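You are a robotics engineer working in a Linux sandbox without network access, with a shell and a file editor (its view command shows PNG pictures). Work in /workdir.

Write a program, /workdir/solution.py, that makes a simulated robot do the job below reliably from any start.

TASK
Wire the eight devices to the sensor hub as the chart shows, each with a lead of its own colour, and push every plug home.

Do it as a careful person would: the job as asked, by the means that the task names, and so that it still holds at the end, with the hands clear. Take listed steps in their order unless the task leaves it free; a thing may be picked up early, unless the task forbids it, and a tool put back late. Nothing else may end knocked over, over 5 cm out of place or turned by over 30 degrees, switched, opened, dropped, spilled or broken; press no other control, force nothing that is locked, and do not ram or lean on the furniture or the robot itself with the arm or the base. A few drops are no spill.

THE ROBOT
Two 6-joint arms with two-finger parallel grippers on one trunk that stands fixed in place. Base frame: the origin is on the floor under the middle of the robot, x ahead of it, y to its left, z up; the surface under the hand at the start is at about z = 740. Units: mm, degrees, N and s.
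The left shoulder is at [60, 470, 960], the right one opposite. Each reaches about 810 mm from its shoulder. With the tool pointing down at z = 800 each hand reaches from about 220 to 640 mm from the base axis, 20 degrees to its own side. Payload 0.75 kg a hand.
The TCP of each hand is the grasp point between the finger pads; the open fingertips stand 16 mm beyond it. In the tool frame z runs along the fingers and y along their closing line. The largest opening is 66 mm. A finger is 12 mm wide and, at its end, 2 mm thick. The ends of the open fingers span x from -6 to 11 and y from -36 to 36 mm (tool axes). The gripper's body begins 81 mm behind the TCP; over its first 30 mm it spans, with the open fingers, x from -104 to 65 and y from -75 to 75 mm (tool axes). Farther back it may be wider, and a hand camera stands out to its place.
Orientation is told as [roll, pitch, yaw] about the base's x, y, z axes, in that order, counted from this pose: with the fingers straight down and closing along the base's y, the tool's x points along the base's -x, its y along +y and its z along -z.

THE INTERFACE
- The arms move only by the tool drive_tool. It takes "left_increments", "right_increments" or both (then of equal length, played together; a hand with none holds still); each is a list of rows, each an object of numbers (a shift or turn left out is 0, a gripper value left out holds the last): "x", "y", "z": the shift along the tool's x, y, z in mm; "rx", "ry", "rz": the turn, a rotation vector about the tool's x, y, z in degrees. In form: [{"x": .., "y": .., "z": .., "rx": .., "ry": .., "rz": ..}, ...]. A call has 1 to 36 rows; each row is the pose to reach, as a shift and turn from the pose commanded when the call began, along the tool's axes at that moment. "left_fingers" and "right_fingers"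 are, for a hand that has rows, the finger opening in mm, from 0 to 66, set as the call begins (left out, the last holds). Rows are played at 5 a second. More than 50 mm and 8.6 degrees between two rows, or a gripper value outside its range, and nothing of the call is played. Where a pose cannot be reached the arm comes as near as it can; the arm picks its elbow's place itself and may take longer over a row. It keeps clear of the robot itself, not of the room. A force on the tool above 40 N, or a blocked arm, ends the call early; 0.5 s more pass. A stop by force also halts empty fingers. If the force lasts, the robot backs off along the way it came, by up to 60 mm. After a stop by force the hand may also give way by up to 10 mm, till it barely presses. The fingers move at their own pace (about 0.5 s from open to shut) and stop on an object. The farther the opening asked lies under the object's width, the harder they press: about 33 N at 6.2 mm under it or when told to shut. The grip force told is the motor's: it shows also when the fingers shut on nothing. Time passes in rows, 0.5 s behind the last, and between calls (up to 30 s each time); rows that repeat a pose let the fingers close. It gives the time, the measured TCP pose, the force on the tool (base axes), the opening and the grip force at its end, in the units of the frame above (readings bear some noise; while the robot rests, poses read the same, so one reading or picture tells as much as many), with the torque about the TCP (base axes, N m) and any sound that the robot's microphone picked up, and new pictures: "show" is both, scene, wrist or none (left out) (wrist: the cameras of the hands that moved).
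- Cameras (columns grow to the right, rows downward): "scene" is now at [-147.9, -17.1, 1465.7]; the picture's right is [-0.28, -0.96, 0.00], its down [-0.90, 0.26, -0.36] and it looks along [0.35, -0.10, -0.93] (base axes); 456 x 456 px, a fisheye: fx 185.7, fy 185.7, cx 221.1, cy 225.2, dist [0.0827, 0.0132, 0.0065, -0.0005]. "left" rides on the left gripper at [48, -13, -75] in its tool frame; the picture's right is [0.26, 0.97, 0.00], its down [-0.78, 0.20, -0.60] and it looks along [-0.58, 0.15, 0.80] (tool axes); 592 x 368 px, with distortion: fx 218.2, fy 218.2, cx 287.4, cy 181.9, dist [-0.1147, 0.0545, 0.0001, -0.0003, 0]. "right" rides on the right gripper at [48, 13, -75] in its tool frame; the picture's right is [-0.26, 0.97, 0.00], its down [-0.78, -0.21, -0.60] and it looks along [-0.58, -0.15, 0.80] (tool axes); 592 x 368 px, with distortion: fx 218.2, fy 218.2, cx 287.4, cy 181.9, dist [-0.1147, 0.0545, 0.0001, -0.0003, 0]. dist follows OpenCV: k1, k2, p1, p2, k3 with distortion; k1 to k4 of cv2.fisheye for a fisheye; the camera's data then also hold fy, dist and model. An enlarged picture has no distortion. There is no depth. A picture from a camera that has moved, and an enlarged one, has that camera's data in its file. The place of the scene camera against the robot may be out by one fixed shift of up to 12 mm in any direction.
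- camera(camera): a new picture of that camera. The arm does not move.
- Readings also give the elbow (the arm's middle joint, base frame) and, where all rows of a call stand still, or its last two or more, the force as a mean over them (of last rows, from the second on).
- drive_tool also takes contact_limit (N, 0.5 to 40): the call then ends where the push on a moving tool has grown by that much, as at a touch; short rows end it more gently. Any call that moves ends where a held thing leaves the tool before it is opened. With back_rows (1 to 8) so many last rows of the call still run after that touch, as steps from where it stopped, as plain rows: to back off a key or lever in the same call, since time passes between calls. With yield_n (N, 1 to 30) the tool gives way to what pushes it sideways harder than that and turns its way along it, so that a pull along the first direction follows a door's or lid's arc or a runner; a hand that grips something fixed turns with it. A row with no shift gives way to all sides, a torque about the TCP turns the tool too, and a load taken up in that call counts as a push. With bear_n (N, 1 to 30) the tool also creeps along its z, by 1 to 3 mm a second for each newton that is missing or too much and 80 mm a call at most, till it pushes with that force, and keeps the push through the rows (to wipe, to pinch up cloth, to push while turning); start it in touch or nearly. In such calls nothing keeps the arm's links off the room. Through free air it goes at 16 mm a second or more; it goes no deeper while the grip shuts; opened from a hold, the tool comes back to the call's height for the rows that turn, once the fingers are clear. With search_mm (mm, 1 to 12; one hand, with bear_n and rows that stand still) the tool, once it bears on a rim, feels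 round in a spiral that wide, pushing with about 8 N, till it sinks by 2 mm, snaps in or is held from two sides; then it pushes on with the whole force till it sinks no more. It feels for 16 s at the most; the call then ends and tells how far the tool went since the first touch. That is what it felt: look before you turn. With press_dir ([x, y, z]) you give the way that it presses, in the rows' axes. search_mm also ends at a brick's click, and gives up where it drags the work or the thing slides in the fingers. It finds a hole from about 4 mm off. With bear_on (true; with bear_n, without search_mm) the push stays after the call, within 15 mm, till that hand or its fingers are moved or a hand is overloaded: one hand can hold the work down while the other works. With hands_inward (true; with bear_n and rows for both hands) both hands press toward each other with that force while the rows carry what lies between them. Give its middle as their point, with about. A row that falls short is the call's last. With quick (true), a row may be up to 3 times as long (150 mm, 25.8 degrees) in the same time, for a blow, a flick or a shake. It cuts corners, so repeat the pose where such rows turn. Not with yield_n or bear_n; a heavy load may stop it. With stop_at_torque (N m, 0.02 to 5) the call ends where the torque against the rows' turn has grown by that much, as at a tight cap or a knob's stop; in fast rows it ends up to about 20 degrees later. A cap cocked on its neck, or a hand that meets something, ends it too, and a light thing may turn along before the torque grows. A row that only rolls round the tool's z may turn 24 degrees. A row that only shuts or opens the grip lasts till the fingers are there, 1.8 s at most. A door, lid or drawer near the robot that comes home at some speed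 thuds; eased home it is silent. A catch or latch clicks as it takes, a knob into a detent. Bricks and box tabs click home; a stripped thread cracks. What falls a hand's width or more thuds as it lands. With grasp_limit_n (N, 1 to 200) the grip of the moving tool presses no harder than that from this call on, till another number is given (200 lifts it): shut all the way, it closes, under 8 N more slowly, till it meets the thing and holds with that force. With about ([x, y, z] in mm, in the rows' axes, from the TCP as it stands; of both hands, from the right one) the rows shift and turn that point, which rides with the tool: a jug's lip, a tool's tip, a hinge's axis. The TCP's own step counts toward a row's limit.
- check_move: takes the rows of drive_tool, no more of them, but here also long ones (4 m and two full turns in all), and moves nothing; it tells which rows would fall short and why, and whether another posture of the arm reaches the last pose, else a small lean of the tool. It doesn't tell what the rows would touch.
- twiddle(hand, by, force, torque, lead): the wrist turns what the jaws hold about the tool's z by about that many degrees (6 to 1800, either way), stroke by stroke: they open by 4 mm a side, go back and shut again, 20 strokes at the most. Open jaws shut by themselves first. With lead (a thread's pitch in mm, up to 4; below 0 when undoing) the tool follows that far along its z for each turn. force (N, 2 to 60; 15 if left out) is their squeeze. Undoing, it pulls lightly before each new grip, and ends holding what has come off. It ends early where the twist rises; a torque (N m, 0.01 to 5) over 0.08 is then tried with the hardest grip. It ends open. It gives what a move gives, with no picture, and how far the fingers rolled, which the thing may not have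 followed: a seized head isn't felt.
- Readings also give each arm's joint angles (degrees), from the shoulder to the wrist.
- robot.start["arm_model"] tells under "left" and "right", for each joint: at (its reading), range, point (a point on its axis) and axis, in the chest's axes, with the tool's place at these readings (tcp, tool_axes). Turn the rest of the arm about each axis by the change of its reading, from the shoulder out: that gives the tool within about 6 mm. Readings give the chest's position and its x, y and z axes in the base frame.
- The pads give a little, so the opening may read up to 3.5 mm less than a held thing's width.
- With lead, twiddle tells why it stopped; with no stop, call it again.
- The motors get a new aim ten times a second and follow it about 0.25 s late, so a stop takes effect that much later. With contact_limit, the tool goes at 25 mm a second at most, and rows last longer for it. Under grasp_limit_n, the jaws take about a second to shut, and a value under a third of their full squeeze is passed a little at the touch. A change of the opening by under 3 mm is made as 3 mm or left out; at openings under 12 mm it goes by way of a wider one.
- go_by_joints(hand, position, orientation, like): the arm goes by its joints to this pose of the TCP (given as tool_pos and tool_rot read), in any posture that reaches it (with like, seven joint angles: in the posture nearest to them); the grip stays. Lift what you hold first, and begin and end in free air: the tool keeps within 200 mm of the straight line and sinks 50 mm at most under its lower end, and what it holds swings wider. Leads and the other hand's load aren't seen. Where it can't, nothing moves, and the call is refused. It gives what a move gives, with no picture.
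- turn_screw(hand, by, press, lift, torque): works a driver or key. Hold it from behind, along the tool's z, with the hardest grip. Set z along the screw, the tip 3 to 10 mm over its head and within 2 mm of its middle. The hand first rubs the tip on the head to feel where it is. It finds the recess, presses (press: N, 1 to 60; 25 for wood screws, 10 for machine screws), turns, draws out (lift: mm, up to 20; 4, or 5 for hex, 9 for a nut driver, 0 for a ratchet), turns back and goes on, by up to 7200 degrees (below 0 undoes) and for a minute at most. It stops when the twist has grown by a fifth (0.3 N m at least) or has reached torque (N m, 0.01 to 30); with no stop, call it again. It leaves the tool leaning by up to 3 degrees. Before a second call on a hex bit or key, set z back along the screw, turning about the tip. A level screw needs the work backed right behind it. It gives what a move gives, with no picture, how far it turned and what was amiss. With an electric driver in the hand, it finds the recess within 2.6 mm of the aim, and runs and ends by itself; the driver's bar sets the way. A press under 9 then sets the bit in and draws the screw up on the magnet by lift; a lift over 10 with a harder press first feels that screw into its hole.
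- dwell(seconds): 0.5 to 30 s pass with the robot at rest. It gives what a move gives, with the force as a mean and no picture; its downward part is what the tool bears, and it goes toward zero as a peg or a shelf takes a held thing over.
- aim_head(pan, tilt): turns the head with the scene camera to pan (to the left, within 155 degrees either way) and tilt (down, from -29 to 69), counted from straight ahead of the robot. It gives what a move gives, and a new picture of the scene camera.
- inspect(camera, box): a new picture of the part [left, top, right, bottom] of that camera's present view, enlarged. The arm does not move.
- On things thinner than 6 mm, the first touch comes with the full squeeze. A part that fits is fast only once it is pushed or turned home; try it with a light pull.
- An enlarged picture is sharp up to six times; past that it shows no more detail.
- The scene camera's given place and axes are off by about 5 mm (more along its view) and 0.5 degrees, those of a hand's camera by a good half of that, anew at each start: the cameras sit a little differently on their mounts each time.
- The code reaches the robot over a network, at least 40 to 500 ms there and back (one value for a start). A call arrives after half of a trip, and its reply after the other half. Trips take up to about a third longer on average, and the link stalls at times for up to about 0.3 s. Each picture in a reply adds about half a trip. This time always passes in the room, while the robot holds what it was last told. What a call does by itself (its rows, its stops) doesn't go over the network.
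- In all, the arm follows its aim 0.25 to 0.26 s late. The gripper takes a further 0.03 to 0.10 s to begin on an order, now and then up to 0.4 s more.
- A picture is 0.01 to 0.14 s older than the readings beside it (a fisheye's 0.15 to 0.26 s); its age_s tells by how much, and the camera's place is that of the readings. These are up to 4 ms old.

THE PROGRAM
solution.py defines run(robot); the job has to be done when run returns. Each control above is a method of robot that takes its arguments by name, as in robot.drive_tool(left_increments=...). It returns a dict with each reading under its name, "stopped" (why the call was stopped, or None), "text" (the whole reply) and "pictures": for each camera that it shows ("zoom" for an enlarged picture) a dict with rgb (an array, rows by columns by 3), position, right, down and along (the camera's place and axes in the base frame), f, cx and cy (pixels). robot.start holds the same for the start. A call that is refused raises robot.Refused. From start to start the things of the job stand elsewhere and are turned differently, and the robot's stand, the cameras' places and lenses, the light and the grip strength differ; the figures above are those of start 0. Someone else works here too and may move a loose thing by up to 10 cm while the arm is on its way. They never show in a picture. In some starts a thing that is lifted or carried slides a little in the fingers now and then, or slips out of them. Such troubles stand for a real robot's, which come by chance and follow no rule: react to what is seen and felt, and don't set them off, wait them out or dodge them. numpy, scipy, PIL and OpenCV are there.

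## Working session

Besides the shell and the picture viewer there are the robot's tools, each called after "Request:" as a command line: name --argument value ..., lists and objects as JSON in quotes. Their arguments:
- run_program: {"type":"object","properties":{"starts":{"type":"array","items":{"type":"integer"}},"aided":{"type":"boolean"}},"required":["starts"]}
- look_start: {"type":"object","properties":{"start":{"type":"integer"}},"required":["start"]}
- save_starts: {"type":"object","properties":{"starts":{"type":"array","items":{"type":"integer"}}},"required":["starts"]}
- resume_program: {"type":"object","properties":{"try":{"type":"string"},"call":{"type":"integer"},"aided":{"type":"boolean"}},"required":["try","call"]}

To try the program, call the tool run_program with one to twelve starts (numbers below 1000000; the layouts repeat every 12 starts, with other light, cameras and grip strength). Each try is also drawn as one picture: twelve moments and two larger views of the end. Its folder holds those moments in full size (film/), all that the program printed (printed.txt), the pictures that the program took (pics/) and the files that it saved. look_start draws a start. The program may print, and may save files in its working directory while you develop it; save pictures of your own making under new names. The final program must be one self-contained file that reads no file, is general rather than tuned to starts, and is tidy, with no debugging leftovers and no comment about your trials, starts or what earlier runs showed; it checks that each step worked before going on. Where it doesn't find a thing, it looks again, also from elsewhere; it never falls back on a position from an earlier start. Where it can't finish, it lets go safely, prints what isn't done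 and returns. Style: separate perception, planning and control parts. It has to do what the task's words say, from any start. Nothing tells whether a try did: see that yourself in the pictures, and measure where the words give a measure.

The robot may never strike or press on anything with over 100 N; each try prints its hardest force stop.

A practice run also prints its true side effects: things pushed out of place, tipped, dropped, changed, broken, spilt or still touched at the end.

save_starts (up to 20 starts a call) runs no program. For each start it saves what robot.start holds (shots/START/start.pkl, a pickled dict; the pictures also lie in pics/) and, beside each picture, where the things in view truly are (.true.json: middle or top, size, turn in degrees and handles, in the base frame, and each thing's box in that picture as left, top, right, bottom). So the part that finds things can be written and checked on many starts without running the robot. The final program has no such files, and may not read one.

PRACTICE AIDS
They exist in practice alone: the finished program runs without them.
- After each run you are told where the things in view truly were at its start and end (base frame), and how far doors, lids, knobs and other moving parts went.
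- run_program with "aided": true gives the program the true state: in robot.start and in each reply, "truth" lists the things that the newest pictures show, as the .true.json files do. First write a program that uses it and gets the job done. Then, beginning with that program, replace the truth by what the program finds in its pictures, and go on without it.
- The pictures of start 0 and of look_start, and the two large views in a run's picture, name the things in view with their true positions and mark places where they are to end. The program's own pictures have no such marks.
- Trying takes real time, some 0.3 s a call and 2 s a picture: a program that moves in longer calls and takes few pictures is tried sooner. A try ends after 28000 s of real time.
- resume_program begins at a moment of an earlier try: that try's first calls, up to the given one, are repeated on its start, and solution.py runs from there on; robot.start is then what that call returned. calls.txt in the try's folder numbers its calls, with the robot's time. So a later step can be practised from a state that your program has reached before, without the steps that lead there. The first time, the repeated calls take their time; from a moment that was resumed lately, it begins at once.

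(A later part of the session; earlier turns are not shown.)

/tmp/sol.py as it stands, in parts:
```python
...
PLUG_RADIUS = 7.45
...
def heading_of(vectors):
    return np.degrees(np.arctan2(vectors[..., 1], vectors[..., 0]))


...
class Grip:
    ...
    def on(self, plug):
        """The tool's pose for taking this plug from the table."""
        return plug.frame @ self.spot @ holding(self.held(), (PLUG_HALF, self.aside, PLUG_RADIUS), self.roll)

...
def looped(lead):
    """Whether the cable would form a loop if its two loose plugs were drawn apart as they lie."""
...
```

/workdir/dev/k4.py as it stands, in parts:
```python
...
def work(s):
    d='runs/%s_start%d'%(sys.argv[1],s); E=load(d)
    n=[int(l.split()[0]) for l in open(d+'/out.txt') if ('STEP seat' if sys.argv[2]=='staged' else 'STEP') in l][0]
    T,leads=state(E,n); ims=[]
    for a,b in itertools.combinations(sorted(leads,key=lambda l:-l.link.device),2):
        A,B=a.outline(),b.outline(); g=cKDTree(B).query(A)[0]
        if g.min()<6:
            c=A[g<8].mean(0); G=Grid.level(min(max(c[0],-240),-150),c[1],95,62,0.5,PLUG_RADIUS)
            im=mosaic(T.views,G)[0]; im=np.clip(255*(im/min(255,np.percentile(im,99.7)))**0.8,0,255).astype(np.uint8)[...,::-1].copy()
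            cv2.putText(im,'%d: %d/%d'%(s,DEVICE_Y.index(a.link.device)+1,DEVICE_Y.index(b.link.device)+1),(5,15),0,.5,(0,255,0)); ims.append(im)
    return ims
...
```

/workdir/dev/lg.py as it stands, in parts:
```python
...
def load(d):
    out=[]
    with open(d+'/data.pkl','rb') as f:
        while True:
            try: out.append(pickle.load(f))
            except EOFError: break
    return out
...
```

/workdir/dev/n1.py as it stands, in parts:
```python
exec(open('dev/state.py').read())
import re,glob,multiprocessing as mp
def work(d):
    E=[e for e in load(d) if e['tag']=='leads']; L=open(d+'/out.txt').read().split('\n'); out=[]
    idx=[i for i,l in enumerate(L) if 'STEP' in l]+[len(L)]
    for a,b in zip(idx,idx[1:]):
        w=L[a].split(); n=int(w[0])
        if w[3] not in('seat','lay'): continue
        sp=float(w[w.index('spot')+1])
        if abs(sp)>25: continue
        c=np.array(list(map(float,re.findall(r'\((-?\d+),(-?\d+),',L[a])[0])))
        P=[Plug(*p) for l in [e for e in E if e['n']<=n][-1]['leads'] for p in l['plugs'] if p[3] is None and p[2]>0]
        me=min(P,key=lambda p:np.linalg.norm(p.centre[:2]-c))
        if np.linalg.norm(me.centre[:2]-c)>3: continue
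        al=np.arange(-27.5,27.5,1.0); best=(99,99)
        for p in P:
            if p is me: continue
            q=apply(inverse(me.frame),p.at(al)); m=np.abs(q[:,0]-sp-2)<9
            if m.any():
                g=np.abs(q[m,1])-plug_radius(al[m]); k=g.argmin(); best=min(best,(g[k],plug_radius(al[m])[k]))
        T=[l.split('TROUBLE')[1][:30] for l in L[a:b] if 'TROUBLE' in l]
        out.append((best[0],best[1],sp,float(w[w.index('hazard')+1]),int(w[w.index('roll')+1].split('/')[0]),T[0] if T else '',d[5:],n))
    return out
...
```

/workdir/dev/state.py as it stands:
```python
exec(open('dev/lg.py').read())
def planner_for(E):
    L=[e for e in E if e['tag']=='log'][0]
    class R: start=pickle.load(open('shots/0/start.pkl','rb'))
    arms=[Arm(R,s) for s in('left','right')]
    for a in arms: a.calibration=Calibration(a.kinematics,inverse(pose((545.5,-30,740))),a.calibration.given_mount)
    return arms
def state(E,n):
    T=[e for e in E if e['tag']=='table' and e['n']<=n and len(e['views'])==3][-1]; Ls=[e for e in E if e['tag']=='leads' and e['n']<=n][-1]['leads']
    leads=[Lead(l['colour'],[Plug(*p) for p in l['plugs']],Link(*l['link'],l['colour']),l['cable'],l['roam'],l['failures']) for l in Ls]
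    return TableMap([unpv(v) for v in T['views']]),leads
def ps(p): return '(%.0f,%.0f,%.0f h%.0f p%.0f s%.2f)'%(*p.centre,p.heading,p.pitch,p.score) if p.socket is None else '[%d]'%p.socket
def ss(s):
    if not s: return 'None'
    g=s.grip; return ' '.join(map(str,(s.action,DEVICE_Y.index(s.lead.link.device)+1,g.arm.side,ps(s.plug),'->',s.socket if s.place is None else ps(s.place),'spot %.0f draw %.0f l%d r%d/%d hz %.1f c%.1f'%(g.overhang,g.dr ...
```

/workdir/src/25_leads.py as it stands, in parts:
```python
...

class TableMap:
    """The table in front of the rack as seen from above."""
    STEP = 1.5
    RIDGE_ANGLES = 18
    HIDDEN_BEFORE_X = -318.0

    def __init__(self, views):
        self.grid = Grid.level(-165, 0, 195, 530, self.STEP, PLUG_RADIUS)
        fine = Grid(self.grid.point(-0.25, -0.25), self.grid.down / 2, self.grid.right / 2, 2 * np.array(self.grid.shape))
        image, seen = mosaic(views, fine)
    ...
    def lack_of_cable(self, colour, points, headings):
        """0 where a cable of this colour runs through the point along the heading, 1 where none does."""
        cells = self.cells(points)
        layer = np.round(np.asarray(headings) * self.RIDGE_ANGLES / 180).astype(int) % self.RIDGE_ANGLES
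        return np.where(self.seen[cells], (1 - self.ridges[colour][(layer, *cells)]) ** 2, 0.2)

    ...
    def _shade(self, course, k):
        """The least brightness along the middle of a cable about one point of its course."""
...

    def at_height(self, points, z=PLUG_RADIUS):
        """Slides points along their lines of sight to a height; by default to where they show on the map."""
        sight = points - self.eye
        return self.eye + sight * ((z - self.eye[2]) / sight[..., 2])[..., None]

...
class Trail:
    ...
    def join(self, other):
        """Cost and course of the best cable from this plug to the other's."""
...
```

Request:
run_program --starts '[54,55,56,57,58,59,60,61,62,63,64,65]' --aided true

```text
start 54: the program ran to its end; ended at 357 s after 205 calls; force stops 0; side effects: none; picture: runs/027_start54/film.png
truly, at the start (base frame, mm): yellow lead middle [293.0, 362.0, 743.0]; yellow plug middle [418.0, 354.0, 747.0], turned -104.0 degrees; yellow plug middle [407.0, 309.0, 747.0], turned -104.0 degrees; grey lead middle [276.0, 226.0, 743.0]; grey plug middle [398.0, 264.0, 747.0], turned -83.0 degrees; grey plug middle [404.0, 218.0, 747.0], turned -83.0 degrees; yellow lead middle [337.0, 148.0, 744.0]; yellow plug middle [463.0, 179.0, 747.0], turned -85.0 degrees; yellow plug middle [464.0, 139.0, 747.0], turned -85.0 degrees; grey lead middle [284.0, 90.0, 745.0]; grey plug middle [402.0, 62.0, 747.0], turned -118.0 degrees; grey plug middle [390.0, 15.0, 747.0], turned -115.0 degrees; grey lead middle [346.0, -55.0, 743.0]; yellow lead middle [339.0, -149.0, 743.0]; yellow plug middle [468.0, -141.0, 747.0], turned -97.0 degrees; yellow plug middle [463.0, -187.0, 747.0], turned -97.0 degrees
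truly, at the end (base frame, mm): yellow lead middle [286.0, 436.0, 745.0]; yellow plug middle [387.0, 525.0, 747.0], turned 132.0 degrees; yellow plug middle [329.0, 304.0, 748.0], turned 12.0 degrees; grey lead middle [300.0, 319.0, 751.0]; grey plug middle [434.0, 324.0, 748.0], turned -90.0 degrees; grey plug middle [415.0, 304.0, 750.0], turned -94.0 degrees; yellow lead middle [325.0, 235.0, 743.0]; yellow plug middle [442.0, 258.0, 747.0], turned -77.0 degrees; yellow plug middle [461.0, 233.0, 747.0], turned -87.0 degrees; grey lead middle [341.0, 143.0, 758.0]; grey plug middle [467.0, 159.0, 747.0], turned 96.0 degrees; grey plug middle [456.0, 106.0, 748.0], turned -18.0 degrees; grey lead middle [345.0, -53.0, 743.0]; grey plug middle [462.0, -5.0, 747.0], turned -79.0 degrees; grey plug middle [474.0, -48.0, 747.0], turned -81.0 degrees; yellow lead middle [316.0, -309.0, 746.0]
Trying again: the fingers missed a plug.
Trying again: the fingers missed a plug.
Trying again: the right arm cannot reach a pose.
Trying again: the right arm cannot reach a pose.

start 55: the program ran to its end; ended at 463 s after 234 calls; force stops 0; side effects: none; picture: runs/027_start55/film.png
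truly, at the start (base frame, mm): yellow lead middle [305.0, 363.0, 743.0]; yellow plug middle [430.0, 378.0, 747.0], turned -93.0 degrees; yellow plug middle [427.0, 332.0, 747.0], turned -93.0 degrees; grey lead middle [347.0, 257.0, 743.0]; grey plug middle [474.0, 243.0, 747.0], turned -107.0 degrees; grey plug middle [460.0, 199.0, 747.0], turned -107.0 degrees; yellow lead middle [355.0, 109.0, 744.0]; yellow plug middle [485.0, 135.0, 747.0], turned -91.0 degrees; yellow plug middle [479.0, 93.0, 747.0], turned -83.0 degrees; grey lead middle [370.0, 45.0, 744.0]; grey plug middle [494.0, 29.0, 747.0], turned -107.0 degrees; grey plug middle [484.0, -8.0, 747.0], turned -105.0 degrees; grey lead middle [343.0, -58.0, 743.0]; grey plug middle [471.0, -56.0, 747.0], turned -99.0 degrees; grey plug middle [464.0, -102.0, 747.0], turned -99.0 degrees; yellow lead middle [295.0, -152.0, 743.0]
truly, at the end (base frame, mm): yellow lead middle [301.0, 373.0, 743.0]; yellow plug middle [411.0, 330.0, 747.0], turned -120.0 degrees; yellow plug middle [411.0, 308.0, 747.0], turned -111.0 degrees; grey lead middle [320.0, 341.0, 747.0]; grey plug middle [435.0, 401.0, 747.0], turned -68.0 degrees; grey plug middle [443.0, 356.0, 749.0], turned -76.0 degrees; yellow lead middle [327.0, 232.0, 743.0]; yellow plug middle [447.0, 261.0, 748.0], turned -82.0 degrees; yellow plug middle [461.0, 209.0, 747.0], turned -92.0 degrees; grey lead middle [338.0, 357.0, 754.0]; grey plug middle [389.0, 247.0, 752.0], turned -162.0 degrees; grey plug middle [408.0, 257.0, 756.0], turned -143.0 degrees; grey lead middle [347.0, -52.0, 743.0]; grey plug middle [472.0, -56.0, 747.0], turned -100.0 degrees; grey plug middle [471.0, -74.0, 747.0], turned -93.0 degrees; yellow lead middle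 [302.0, -304.0, 743.0]
Trying again: the left arm cannot reach a pose.
Trying again: the left arm cannot reach a pose.
Trying again: the right arm cannot reach a pose.
Trying again: the right arm cannot reach a pose.

start 56: the program ran to its end; ended at 403 s after 214 calls; force stops 0; side effects: none; picture: runs/027_start56/film.png
truly, at the start (base frame, mm): yellow lead middle [339.0, 422.0, 743.0]; yellow plug middle [463.0, 401.0, 747.0], turned -110.0 degrees; yellow plug middle [447.0, 358.0, 747.0], turned -110.0 degrees; grey lead middle [340.0, 296.0, 743.0]; grey plug middle [465.0, 269.0, 747.0], turned -112.0 degrees; grey plug middle [448.0, 227.0, 747.0], turned -112.0 degrees; yellow lead middle [281.0, 171.0, 743.0]; yellow plug middle [410.0, 159.0, 747.0], turned -105.0 degrees; yellow plug middle [398.0, 115.0, 747.0], turned -105.0 degrees; grey lead middle [369.0, 114.0, 744.0]; grey plug middle [482.0, 65.0, 747.0], turned -123.0 degrees; grey lead middle [273.0, -27.0, 743.0]; grey plug middle [401.0, -31.0, 747.0], turned -102.0 degrees; grey plug middle [391.0, -76.0, 747.0], turned -102.0 degrees; yellow lead middle [358.0, -152.0, 743.0]; yellow plug middle [478.0, -103.0, 747.0], turned -78.0 degrees
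truly, at the end (base frame, mm): yellow lead middle [322.0, 407.0, 743.0]; yellow plug middle [448.0, 431.0, 747.0], turned -88.0 degrees; yellow plug middle [439.0, 413.0, 747.0], turned -81.0 degrees; grey lead middle [315.0, 327.0, 743.0]; grey plug middle [444.0, 355.0, 747.0], turned -83.0 degrees; grey plug middle [432.0, 339.0, 747.0], turned -84.0 degrees; yellow lead middle [394.0, 156.0, 744.0]; yellow plug middle [448.0, 271.0, 747.0], turned -33.0 degrees; yellow plug middle [390.0, 274.0, 748.0], turned 18.0 degrees; grey lead middle [311.0, 151.0, 744.0]; grey plug middle [438.0, 194.0, 748.0], turned -76.0 degrees; grey plug middle [429.0, 109.0, 748.0], turned -100.0 degrees; grey lead middle [273.0, -30.0, 743.0]; grey plug middle [401.0, -30.0, 747.0], turned -103.0 degrees; grey plug middle [392.0, -76.0, 747.0], turned -102.0 degrees; yellow lead middle [313.0, -304.0, 744.0]
Trying again: the right arm cannot reach a pose.
Trying again: the right arm cannot reach a pose.

start 57: the program ran to its end; ended at 451 s after 227 calls; force stops 0; side effects: none; picture: runs/027_start57/film.png
truly, at the start (base frame, mm): yellow lead middle [279.0, 369.0, 745.0]; yellow plug middle [409.0, 372.0, 747.0], turned -100.0 degrees; yellow plug middle [393.0, 328.0, 747.0], turned -97.0 degrees; grey lead middle [290.0, 298.0, 744.0]; grey plug middle [411.0, 267.0, 747.0], turned -114.0 degrees; grey plug middle [397.0, 223.0, 747.0], turned -115.0 degrees; yellow lead middle [293.0, 85.0, 743.0]; yellow plug middle [407.0, 147.0, 747.0], turned -71.0 degrees; yellow plug middle [421.0, 105.0, 747.0], turned -71.0 degrees; grey lead middle [372.0, 104.0, 749.0]; grey plug middle [496.0, 101.0, 747.0], turned -102.0 degrees; grey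 plug middle [486.0, 56.0, 747.0], turned -103.0 degrees; grey lead middle [338.0, -149.0, 743.0]; grey plug middle [442.0, -76.0, 747.0], turned -64.0 degrees; grey plug middle [462.0, -117.0, 747.0], turned -64.0 degrees; yellow lead middle [342.0, -227.0, 743.0]
truly, at the end (base frame, mm): yellow lead middle [375.0, 350.0, 745.0]; yellow plug middle [442.0, 443.0, 748.0], turned 150.0 degrees; yellow plug middle [476.0, 428.0, 747.0], turned 121.0 degrees; grey lead middle [331.0, 314.0, 746.0]; grey plug middle [462.0, 333.0, 747.0], turned -87.0 degrees; grey plug middle [452.0, 304.0, 747.0], turned -90.0 degrees; yellow lead middle [290.0, 89.0, 743.0]; yellow plug middle [397.0, 167.0, 747.0], turned -62.0 degrees; yellow plug middle [409.0, 128.0, 747.0], turned -60.0 degrees; grey lead middle [327.0, 172.0, 752.0]; grey plug middle [453.0, 150.0, 747.0], turned -96.0 degrees; grey plug middle [433.0, 166.0, 750.0], turned -88.0 degrees; grey lead middle [309.0, -195.0, 745.0]; grey plug middle [435.0, -203.0, 747.0], turned 100.0 degrees; grey plug middle [434.0, -168.0, 747.0], turned 94.0 degrees; yellow lead middle [308.0, -260.0, 743.0]
Trying again: the left arm cannot reach a pose.
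Trying again: the left arm cannot reach a pose.
Trying again: the left arm cannot reach a pose.
Trying again: the left arm cannot reach a pose.
Trying again: the right arm cannot reach a pose.

start 58: the program ran to its end; ended at 485 s after 235 calls; force stops 0; side effects: none; picture: runs/027_start58/film.png
truly, at the start (base frame, mm): yellow lead middle [349.0, 358.0, 745.0]; yellow plug middle [463.0, 386.0, 748.0], turned 112.0 degrees; yellow plug middle [474.0, 348.0, 747.0], turned 83.0 degrees; grey lead middle [362.0, 276.0, 743.0]; grey plug middle [488.0, 248.0, 747.0], turned -110.0 degrees; grey plug middle [471.0, 213.0, 747.0], turned -110.0 degrees; yellow lead middle [288.0, 130.0, 743.0]; yellow plug middle [417.0, 139.0, 747.0], turned -96.0 degrees; yellow plug middle [413.0, 94.0, 747.0], turned -96.0 degrees; grey lead middle [303.0, 61.0, 743.0]; grey plug middle [428.0, 45.0, 747.0], turned -108.0 degrees; grey plug middle [414.0, 1.0, 747.0], turned -108.0 degrees; grey lead middle [271.0, -98.0, 743.0]; grey plug middle [393.0, -58.0, 747.0], turned -82.0 degrees; grey plug middle [399.0, -104.0, 747.0], turned -82.0 degrees; yellow lead middle [369.0, -162.0, 743.0]
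truly, at the end (base frame, mm): yellow lead middle [316.0, 383.0, 744.0]; yellow plug middle [437.0, 341.0, 747.0], turned 78.0 degrees; yellow plug middle [433.0, 359.0, 748.0], turned 72.0 degrees; grey lead middle [317.0, 336.0, 745.0]; grey plug middle [444.0, 377.0, 748.0], turned -83.0 degrees; grey plug middle [440.0, 322.0, 747.0], turned -87.0 degrees; yellow lead middle [311.0, 263.0, 744.0]; yellow plug middle [429.0, 251.0, 747.0], turned 96.0 degrees; yellow plug middle [446.0, 279.0, 748.0], turned 98.0 degrees; grey lead middle [315.0, 146.0, 743.0]; grey plug middle [430.0, 199.0, 747.0], turned -73.0 degrees; grey plug middle [442.0, 142.0, 747.0], turned -78.0 degrees; grey lead middle [275.0, -102.0, 743.0]; grey plug middle [402.0, -84.0, 747.0], turned -92.0 degrees; grey plug middle [398.0, -102.0, 747.0], turned -79.0 degrees; yellow lead middle [293.0, -236.0, 743.0]
Trying again: the left arm cannot reach a pose.
Trying again: the right arm cannot reach a pose.
Trying again: the right arm cannot reach a pose.

start 59: the program ran to its end; ended at 475 s after 264 calls; force stops 1, the hardest at 40 N; side effects: none; picture: runs/027_start59/film.png
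truly, at the start (base frame, mm): yellow lead middle [367.0, 347.0, 758.0]; yellow plug middle [457.0, 423.0, 747.0], turned 133.0 degrees; yellow plug middle [488.0, 381.0, 747.0], turned 103.0 degrees; grey lead middle [349.0, 299.0, 755.0]; grey plug middle [469.0, 254.0, 747.0], turned 68.0 degrees; grey plug middle [445.0, 222.0, 747.0], turned 51.0 degrees; yellow lead middle [349.0, 157.0, 743.0]; yellow plug middle [476.0, 133.0, 747.0], turned -111.0 degrees; yellow plug middle [460.0, 90.0, 747.0], turned -111.0 degrees; grey lead middle [304.0, 26.0, 743.0]; grey plug middle [430.0, 26.0, 747.0], turned -100.0 degrees; grey plug middle [422.0, -19.0, 747.0], turned -100.0 degrees; grey lead middle [302.0, -138.0, 743.0]; grey plug middle [396.0, -71.0, 747.0], turned -74.0 degrees; grey plug middle [437.0, -110.0, 747.0], turned -74.0 degrees; yellow lead middle [327.0, -153.0, 748.0]
truly, at the end (base frame, mm): yellow lead middle [381.0, 474.0, 746.0]; yellow plug middle [500.0, 430.0, 747.0], turned 72.0 degrees; yellow plug middle [497.0, 447.0, 747.0], turned 68.0 degrees; grey lead middle [296.0, 334.0, 743.0]; grey plug middle [424.0, 388.0, 747.0], turned -76.0 degrees; grey plug middle [412.0, 331.0, 747.0], turned -75.0 degrees; yellow lead middle [322.0, 193.0, 745.0]; yellow plug middle [453.0, 188.0, 748.0], turned 89.0 degrees; yellow plug middle [445.0, 204.0, 747.0], turned 94.0 degrees; grey lead middle [304.0, 24.0, 743.0]; grey plug middle [428.0, 20.0, 747.0], turned -103.0 degrees; grey plug middle [423.0, -14.0, 747.0], turned -97.0 degrees; grey lead middle [275.0, -127.0, 748.0]; grey plug middle [416.0, -182.0, 747.0], turned 74.0 degrees; grey plug middle [378.0, -80.0, 747.0], turned 87.0 degrees; yellow lead middle [239.0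, -278.0, 746.0]
Trying again: the fingers missed a plug.
Trying again: the left arm cannot reach a pose.
Trying again: the left arm cannot reach a pose.
Trying again: the right arm was stopped (stopped in row 1 (right hand): the force on the tool passed its limit at 40 N (the readings are from after the stop); the commanded pose is now the measured one).
Trying again: the right arm cannot reach a pose.

start 60: the program ran to its end; ended at 489 s after 234 calls; force stops 0; side effects: io pluga on the floor; io plugb on the floor; picture: runs/027_start60/film.png
truly, at the start (base frame, mm): yellow lead middle [328.0, 283.0, 743.0]; yellow plug middle [436.0, 347.0, 747.0], turned -70.0 degrees; yellow plug middle [452.0, 303.0, 747.0], turned -70.0 degrees; grey lead middle [332.0, 206.0, 743.0]; grey plug middle [452.0, 251.0, 747.0], turned -80.0 degrees; grey plug middle [460.0, 206.0, 747.0], turned -80.0 degrees; yellow lead middle [291.0, 91.0, 743.0]; yellow plug middle [413.0, 134.0, 747.0], turned -81.0 degrees; yellow plug middle [421.0, 89.0, 747.0], turned -81.0 degrees; grey lead middle [371.0, 56.0, 744.0]; grey plug middle [478.0, -11.0, 747.0], turned -114.0 degrees; grey lead middle [292.0, -121.0, 743.0]; grey plug middle [408.0, -67.0, 747.0], turned -73.0 degrees; grey plug middle [420.0, -111.0, 747.0], turned -80.0 degrees; yellow lead middle [339.0, -184.0, 743.0]; yellow plug middle [467.0, -151.0, 747.0], turned -85.0 degrees
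truly, at the end (base frame, mm): yellow lead middle [469.0, 595.0, 4.0]; yellow plug middle [337.0, 554.0, 7.0], turned 99.0 degrees; yellow plug middle [376.0, 568.0, 15.0], turned 134.0 degrees; grey lead middle [307.0, 245.0, 745.0]; grey plug middle [399.0, 152.0, 747.0], turned 64.0 degrees; grey plug middle [444.0, 240.0, 747.0], turned 80.0 degrees; yellow lead middle [294.0, 267.0, 748.0]; yellow plug middle [416.0, 276.0, 747.0], turned 99.0 degrees; yellow plug middle [385.0, 186.0, 747.0], turned 33.0 degrees; grey lead middle [321.0, 138.0, 749.0]; grey plug middle [444.0, 132.0, 747.0], turned 94.0 degrees; grey plug middle [443.0, 172.0, 749.0], turned 98.0 degrees; grey lead middle [325.0, -339.0, 749.0]; grey plug middle [396.0, -248.0, 749.0], turned -28.0 degrees; yellow lead middle [321.0, -298.0, 744.0]; grey lead middle [314.0, -360.0, 745.0]
Trying again: the left arm cannot reach a pose.
Trying again: the right arm cannot reach a pose.
Trying again: the right arm cannot reach a pose.

start 61: the program ran to its end; ended at 447 s after 214 calls; force stops 0; side effects: io pluga on the floor; io plugb on the floor; picture: runs/027_start61/film.png
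truly, at the start (base frame, mm): yellow lead middle [373.0, 335.0, 743.0]; yellow plug middle [486.0, 389.0, 747.0], turned -75.0 degrees; yellow plug middle [498.0, 344.0, 747.0], turned -75.0 degrees; grey lead middle [298.0, 233.0, 743.0]; grey plug middle [414.0, 287.0, 747.0], turned -75.0 degrees; grey plug middle [425.0, 242.0, 747.0], turned -75.0 degrees; yellow lead middle [359.0, 153.0, 743.0]; yellow plug middle [486.0, 178.0, 747.0], turned -89.0 degrees; yellow plug middle [487.0, 132.0, 747.0], turned -89.0 degrees; grey lead middle [338.0, 51.0, 743.0]; grey plug middle [460.0, 82.0, 747.0], turned -86.0 degrees; grey plug middle [463.0, 36.0, 747.0], turned -86.0 degrees; grey lead middle [321.0, -112.0, 744.0]; grey plug middle [449.0, -81.0, 747.0], turned -82.0 degrees; grey plug middle [442.0, -112.0, 747.0], turned -78.0 degrees; yellow lead middle [293.0, -160.0, 744.0]
truly, at the end (base frame, mm): yellow lead middle [244.0, 628.0, 3.0]; yellow plug middle [336.0, 605.0, 7.0], turned -140.0 degrees; yellow plug middle [349.0, 520.0, 7.0], turned -129.0 degrees; grey lead middle [287.0, 373.0, 743.0]; grey plug middle [408.0, 423.0, 747.0], turned -72.0 degrees; grey plug middle [403.0, 405.0, 747.0], turned -71.0 degrees; yellow lead middle [401.0, 324.0, 746.0]; yellow plug middle [521.0, 420.0, 748.0], turned 124.0 degrees; yellow plug middle [447.0, 182.0, 747.0], turned 26.0 degrees; grey lead middle [335.0, 50.0, 743.0]; grey plug middle [455.0, 81.0, 747.0], turned -85.0 degrees; grey plug middle [462.0, 36.0, 747.0], turned -91.0 degrees; grey lead middle [319.0, -105.0, 743.0]; grey plug middle [444.0, -79.0, 747.0], turned -87.0 degrees; grey plug middle [446.0, -137.0, 747.0], turned -94.0 degrees; yellow lead middle [333.0, -266.0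, 752.0]
Trying again: the left arm cannot reach a pose.
Trying again: the left arm cannot reach a pose.

start 62: the program ran to its end; ended at 414 s after 230 calls; force stops 0; side effects: none; picture: runs/027_start62/film.png
truly, at the start (base frame, mm): yellow lead middle [354.0, 316.0, 743.0]; yellow plug middle [472.0, 359.0, 747.0], turned -81.0 degrees; yellow plug middle [479.0, 313.0, 747.0], turned -80.0 degrees; grey lead middle [291.0, 185.0, 746.0]; grey plug middle [393.0, 267.0, 747.0], turned -60.0 degrees; grey plug middle [414.0, 218.0, 748.0], turned -62.0 degrees; yellow lead middle [303.0, 210.0, 745.0]; yellow plug middle [421.0, 159.0, 747.0], turned -119.0 degrees; yellow plug middle [393.0, 116.0, 747.0], turned -127.0 degrees; grey lead middle [379.0, 12.0, 743.0]; grey plug middle [471.0, 98.0, 747.0], turned -58.0 degrees; grey lead middle [315.0, -135.0, 743.0]; grey plug middle [428.0, -74.0, 747.0], turned -74.0 degrees; grey plug middle [437.0, -109.0, 747.0], turned -67.0 degrees; yellow lead middle [298.0, -206.0, 744.0]; yellow plug middle [428.0, -198.0, 747.0], turned -91.0 degrees
truly, at the end (base frame, mm): yellow lead middle [308.0, 533.0, 643.0]; yellow plug middle [304.0, 538.0, 436.0], turned -63.0 degrees; yellow plug middle [376.0, 418.0, 748.0], turned 11.0 degrees; grey lead middle [331.0, 332.0, 756.0]; grey plug middle [460.0, 352.0, 747.0], turned 100.0 degrees; grey plug middle [450.0, 334.0, 747.0], turned 96.0 degrees; yellow lead middle [320.0, 239.0, 743.0]; yellow plug middle [446.0, 284.0, 747.0], turned -80.0 degrees; yellow plug middle [447.0, 209.0, 747.0], turned -101.0 degrees; grey lead middle [379.0, 12.0, 743.0]; grey plug middle [470.0, 97.0, 747.0], turned -59.0 degrees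; grey plug middle [495.0, 59.0, 747.0], turned -59.0 degrees; grey lead middle [385.0, -153.0, 750.0]; grey plug middle [335.0, -273.0, 747.0], turned 150.0 degrees; yellow lead middle [297.0, -253.0, 743.0]; yellow plug middle [411.0, -154.0, 748.0], turned -64.0 degrees
Trying again: the left arm cannot reach a pose.
Trying again: the left arm cannot reach a pose.
Trying again: the right arm cannot reach a pose.
Trying again: the right arm cannot reach a pose.

start 63: the program ran to its end; ended at 409 s after 232 calls; force stops 0; side effects: none; picture: runs/027_start63/film.png
truly, at the start (base frame, mm): yellow lead middle [373.0, 443.0, 743.0]; yellow plug middle [486.0, 389.0, 747.0], turned -126.0 degrees; yellow plug middle [460.0, 352.0, 747.0], turned -126.0 degrees; grey lead middle [363.0, 272.0, 743.0]; grey plug middle [487.0, 302.0, 747.0], turned -86.0 degrees; grey plug middle [489.0, 257.0, 747.0], turned -87.0 degrees; yellow lead middle [351.0, 176.0, 743.0]; yellow plug middle [475.0, 173.0, 747.0], turned -110.0 degrees; yellow plug middle [475.0, 126.0, 747.0], turned -103.0 degrees; grey lead middle [333.0, 22.0, 743.0]; grey plug middle [451.0, -22.0, 747.0], turned -100.0 degrees; grey lead middle [286.0, -65.0, 743.0]; grey plug middle [413.0, -70.0, 747.0], turned -102.0 degrees; grey plug middle [404.0, -115.0, 747.0], turned -102.0 degrees; yellow lead middle [358.0, -180.0, 744.0]; yellow plug middle [489.0, -160.0, 747.0], turned -91.0 degrees
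truly, at the end (base frame, mm): yellow lead middle [310.0, 418.0, 745.0]; yellow plug middle [439.0, 436.0, 747.0], turned 98.0 degrees; yellow plug middle [344.0, 295.0, 747.0], turned 13.0 degrees; grey lead middle [314.0, 287.0, 751.0]; grey plug middle [421.0, 369.0, 748.0], turned 127.0 degrees; grey plug middle [424.0, 234.0, 747.0], turned 70.0 degrees; yellow lead middle [308.0, 205.0, 744.0]; yellow plug middle [443.0, 253.0, 749.0], turned -80.0 degrees; yellow plug middle [409.0, 99.0, 747.0], turned -124.0 degrees; grey lead middle [331.0, 20.0, 743.0]; grey plug middle [455.0, 23.0, 747.0], turned -99.0 degrees; grey plug middle [450.0, -22.0, 747.0], turned -101.0 degrees; grey lead middle [286.0, -66.0, 743.0]; grey plug middle [414.0, -67.0, 747.0], turned -104.0 degrees; grey plug middle [404.0, -115.0, 747.0], turned -103.0 degrees; yellow lead middle [223.0, -299.0, 683.0]
Trying again: the left arm cannot reach a pose.
Trying again: the left arm cannot reach a pose.
Trying again: the right arm cannot reach a pose.
Trying again: the right arm cannot reach a pose.

start 64: the program ran to its end; ended at 434 s after 211 calls; force stops 0; side effects: none; picture: runs/027_start64/film.png
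truly, at the start (base frame, mm): yellow lead middle [322.0, 289.0, 743.0]; yellow plug middle [431.0, 350.0, 747.0], turned -71.0 degrees; yellow plug middle [446.0, 306.0, 747.0], turned -71.0 degrees; grey lead middle [325.0, 264.0, 748.0]; grey plug middle [444.0, 272.0, 748.0], turned 101.0 degrees; grey plug middle [449.0, 233.0, 747.0], turned 73.0 degrees; yellow lead middle [296.0, 163.0, 743.0]; yellow plug middle [422.0, 145.0, 747.0], turned -108.0 degrees; yellow plug middle [413.0, 106.0, 747.0], turned -108.0 degrees; grey lead middle [279.0, 60.0, 743.0]; grey plug middle [404.0, 43.0, 747.0], turned -109.0 degrees; grey plug middle [389.0, -1.0, 747.0], turned -109.0 degrees; grey lead middle [351.0, -42.0, 743.0]; grey plug middle [476.0, -9.0, 747.0], turned -93.0 degrees; grey plug middle [474.0, -55.0, 747.0], turned -93.0 degrees; yellow lead middle [330.0, -122.0, 743.0]
truly, at the end (base frame, mm): yellow lead middle [310.0, 502.0, 673.0]; yellow plug middle [276.0, 517.0, 480.0], turned -45.0 degrees; yellow plug middle [425.0, 394.0, 747.0], turned 127.0 degrees; grey lead middle [328.0, 487.0, 746.0]; grey plug middle [436.0, 418.0, 747.0], turned 66.0 degrees; grey plug middle [452.0, 459.0, 747.0], turned 67.0 degrees; yellow lead middle [307.0, 217.0, 743.0]; yellow plug middle [417.0, 275.0, 747.0], turned -70.0 degrees; yellow plug middle [429.0, 262.0, 747.0], turned -62.0 degrees; grey lead middle [312.0, 153.0, 743.0]; grey plug middle [431.0, 197.0, 747.0], turned -74.0 degrees; grey plug middle [428.0, 181.0, 747.0], turned -75.0 degrees; grey lead middle [348.0, -42.0, 743.0]; grey plug middle [478.0, -31.0, 747.0], turned -98.0 degrees; grey plug middle [469.0, -50.0, 747.0], turned -92.0 degrees; yellow lead middle [258.0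, -231.0, 743.0]
Trying again: the left arm cannot reach a pose.
Trying again: the right arm cannot reach a pose.
Trying again: the right arm cannot reach a pose.

start 65: the program ran to its end; ended at 416 s after 210 calls; force stops 0; side effects: io pluga on the floor; io plugb on the floor; picture: runs/027_start65/film.png
truly, at the start (base frame, mm): yellow lead middle [311.0, 336.0, 743.0]; yellow plug middle [432.0, 370.0, 747.0], turned -85.0 degrees; yellow plug middle [436.0, 324.0, 747.0], turned -85.0 degrees; grey lead middle [369.0, 227.0, 743.0]; grey plug middle [495.0, 249.0, 747.0], turned -90.0 degrees; grey plug middle [495.0, 203.0, 747.0], turned -90.0 degrees; yellow lead middle [336.0, 163.0, 743.0]; yellow plug middle [466.0, 165.0, 747.0], turned -100.0 degrees; yellow plug middle [458.0, 120.0, 747.0], turned -100.0 degrees; grey lead middle [280.0, -19.0, 745.0]; grey plug middle [400.0, 31.0, 747.0], turned -73.0 degrees; grey plug middle [402.0, -16.0, 748.0], turned -79.0 degrees; grey lead middle [333.0, -58.0, 743.0]; grey plug middle [459.0, -71.0, 747.0], turned -105.0 degrees; grey plug middle [448.0, -116.0, 747.0], turned -104.0 degrees; yellow lead middle [283.0, -247.0, 745.0]
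truly, at the end (base frame, mm): yellow lead middle [360.0, 715.0, 5.0]; yellow plug middle [277.0, 618.0, 8.0], turned -31.0 degrees; yellow plug middle [345.0, 587.0, 8.0], turned -16.0 degrees; grey lead middle [293.0, 362.0, 745.0]; grey plug middle [353.0, 501.0, 748.0], turned 157.0 degrees; grey plug middle [335.0, 211.0, 748.0], turned 10.0 degrees; yellow lead middle [319.0, 238.0, 752.0]; yellow plug middle [443.0, 280.0, 747.0], turned -83.0 degrees; yellow plug middle [446.0, 215.0, 747.0], turned -102.0 degrees; grey lead middle [288.0, -12.0, 745.0]; grey plug middle [400.0, 34.0, 747.0], turned -76.0 degrees; grey plug middle [412.0, 14.0, 747.0], turned -74.0 degrees; grey lead middle [333.0, -58.0, 743.0]; grey plug middle [459.0, -71.0, 747.0], turned -107.0 degrees; grey plug middle [449.0, -114.0, 747.0], turned -108.0 degrees; yellow lead middle [361.0, -313.0, 743.0]
Trying again: the left arm cannot reach a pose.
Trying again: the left arm cannot reach a pose.
Trying again: the right arm cannot reach a pose.
Trying again: the right arm cannot reach a pose.
```

```bash
cd /workdir; python - <<'E'
def sub(f,a,b):
    s=open(f).read(); assert s.count(a)==1,(f,a,s.count(a)); open(f,'w').write(s.replace(a,b))
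f='src/25_leads.py'
sub(f,'''    def at_height(self, points, z=PLUG_RADIUS):''','''    def _gap(self, colour, course, k):
        """How far a cable's colour is broken about one point of its course."""
        part = slice(max(k - 3, 0), k + 4)
        return self.lack_of_cable(colour, course[part], heading_of(np.gradient(course, axis=0))[part]).max()

    def twists(self, first, second):
        """For the cables of two (lead, plug): whether the first is on top, for each crossing that keeps them together.

        The crossings are counted from these plugs on. Two in a row with the same cable on top cancel out.
        """
        courses = [lead.course(plug) for lead, plug in (first, second)]
        places, tops = crossings(*courses), []
        if not all(np.diff([0, *places[:, 1], 64]) >= 0) or (places[:, 0] > 64).any():
            return tops
        for place in places:
            faults = [self._gap(lead.colour, course, k) if first[0].colour != second[0].colour else -self._shade(course, k)
                      for (lead, _), course, k in zip((first, second), courses, place)]
            tops = tops[:-1] if tops[-1:] == [faults[0] < faults[1]] else tops + [faults[0] < faults[1]]
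        return tops

    def at_height(self, points, z=PLUG_RADIUS):''')
sub(f,'''class TableMap:
''','''def crossings(first, second):
    """The indices into two courses for each place at which they cross."""
    gaps, nearest = cKDTree(second).query(first)
    left = np.cross(np.gradient(second, axis=0)[nearest], first - second[nearest])[:, 2] > 0
    return np.c_[np.arange(len(first)), nearest][1:][(left[1:] != left[:-1]) & (gaps[1:] < 5)]


class TableMap:
''')
E
bash dev/mk.sh; cat > dev/u1.py <<'E'
# u1.py RUN: crossings and twists of touching pairs on the staging maps
exec(open('dev/state.py').read())
import multiprocessing as mp
def work(s):
    d='runs/%s_start%d'%(sys.argv[1],s); E=load(d); out={}
    S=[l.split() for l in open(d+'/out.txt') if 'STEP' in l]
    N=[int(w[0]) for w in S[:[w[3] for w in S].index('seat')+1]]
    for i,n in enumerate(N):
        if i%3 and i!=len(N)-1: continue
        T,leads=state(E,n); leads.sort(key=lambda l:-l.link.device)
        for (ia,a),(ib,b) in itertools.combinations(enumerate(leads,1),2):
            if a.cable is None or b.cable is None: continue
            c=crossings(a.cable,b.cable)
            if not len(c): continue
            w=[T.twists((a,p),(b,q)) for p in a.plugs for q in b.plugs]
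            out.setdefault((ia,ib),[]).append('%d:%dx'%(i,len(c))+'/'.join(''.join('AB'[1-t] for t in x) for x in w if x)+('L' if looped(a) or looped(b) else ''))
    return '\n'.join('%d %d/%d  '%(s,*k)+' '.join(v) for k,v in out.items())
with mp.Pool(2) as p:
    for r in p.imap(work,range(int(sys.argv[2]),int(sys.argv[2])+12)): print(r)
E
time python dev/u1.py 025 54
```

```text
54 3/4  0:2xAB 3:2xAB 6:2xAB 9:2xAB 12:2xAB 15:2xAB 18:2xAB 21:2xAB 24:2xAB 27:2xAB 30:2xAB
54 7/8  21:1xA/A 24:1xA 27:1xA 30:1xA
55 3/4  0:2xBA 3:2xBA 6:2xBA 9:2xBA 12:2xBA 15:2xBA 18:2xBA 21:2xBA 24:2xBA 27:2xBA 29:2xBA
56 3/4  0:1xB/B 3:1xB/BL 6:1xB/B 9:1xB/B 12:2xAB 15:2xAB 18:2xAB 21:2xAB 24:2xAB 25:2xAB
57 1/2  0:2xBA 3:2xBA 6:2xBA 9:2xBA 12:2xBA 15:2xBA 18:2xBA 21:2x 24:2xBA 27:2xBA 30:2xBA 33:2xBA
57 3/4  0:2x 3:2x 6:2x 9:4x 12:4x 15:4x 18:4x 21:4x 24:4x 27:4x 30:4x 33:4x

59 1/2  0:4x 3:2xAB 6:2xAB 9:2xAB 12:2xAB 15:2xAB 18:2xAB 21:2xAB 24:2xAB 27:2xAB
59 5/6  0:4xL 3:4x 6:4x 9:4xL 12:4xL 15:4xL 18:4xL 24:2x
60 3/4  0:2xAB 3:2xAB 6:2xAB 9:2xAB 12:2xAB 15:2xAB 18:2xAB 21:2xAB 24:2xAB 26:2xAB
61 5/6  0:2xAB 3:2xAB 6:2x 9:2xAB 12:2x 15:2xAB 18:2xABL 21:2xAB/BA 24:2xAB/BA
62 2/3  0:4x 3:4x 6:4x 9:4x 12:4x 15:2xAB 18:4x 21:4x 24:2xAB 27:2xAB 29:2xAB
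62 5/6  0:2x 3:2x 6:2x 9:2x 12:2x 15:2x 18:2x
62 7/8  0:2xABL 3:2xABL 6:2xABL 9:2xABL 12:2xABL 15:2xAB 18:2xAB 21:2xAB 24:2xAB 27:2xAB 29:2xAB
63 6/7  0:2xAB 3:2xAB 6:2xAB 9:2xAB 12:2xAB 15:2x 17:2xAB
64 1/2  0:4xL 3:4xL 6:4x 9:2x 12:2x
65 4/5  0:2x 3:2x 6:2x 9:2x
65 6/7  0:2xBA 3:2xBA 6:2xBA 9:2xBA 12:2xBA 15:2xBA 18:2xBA 21:2x 24:2xBA 27:2x 30:2xBA
real	3m7.397s
user	5m54.367s
sys	0m12.594s
```

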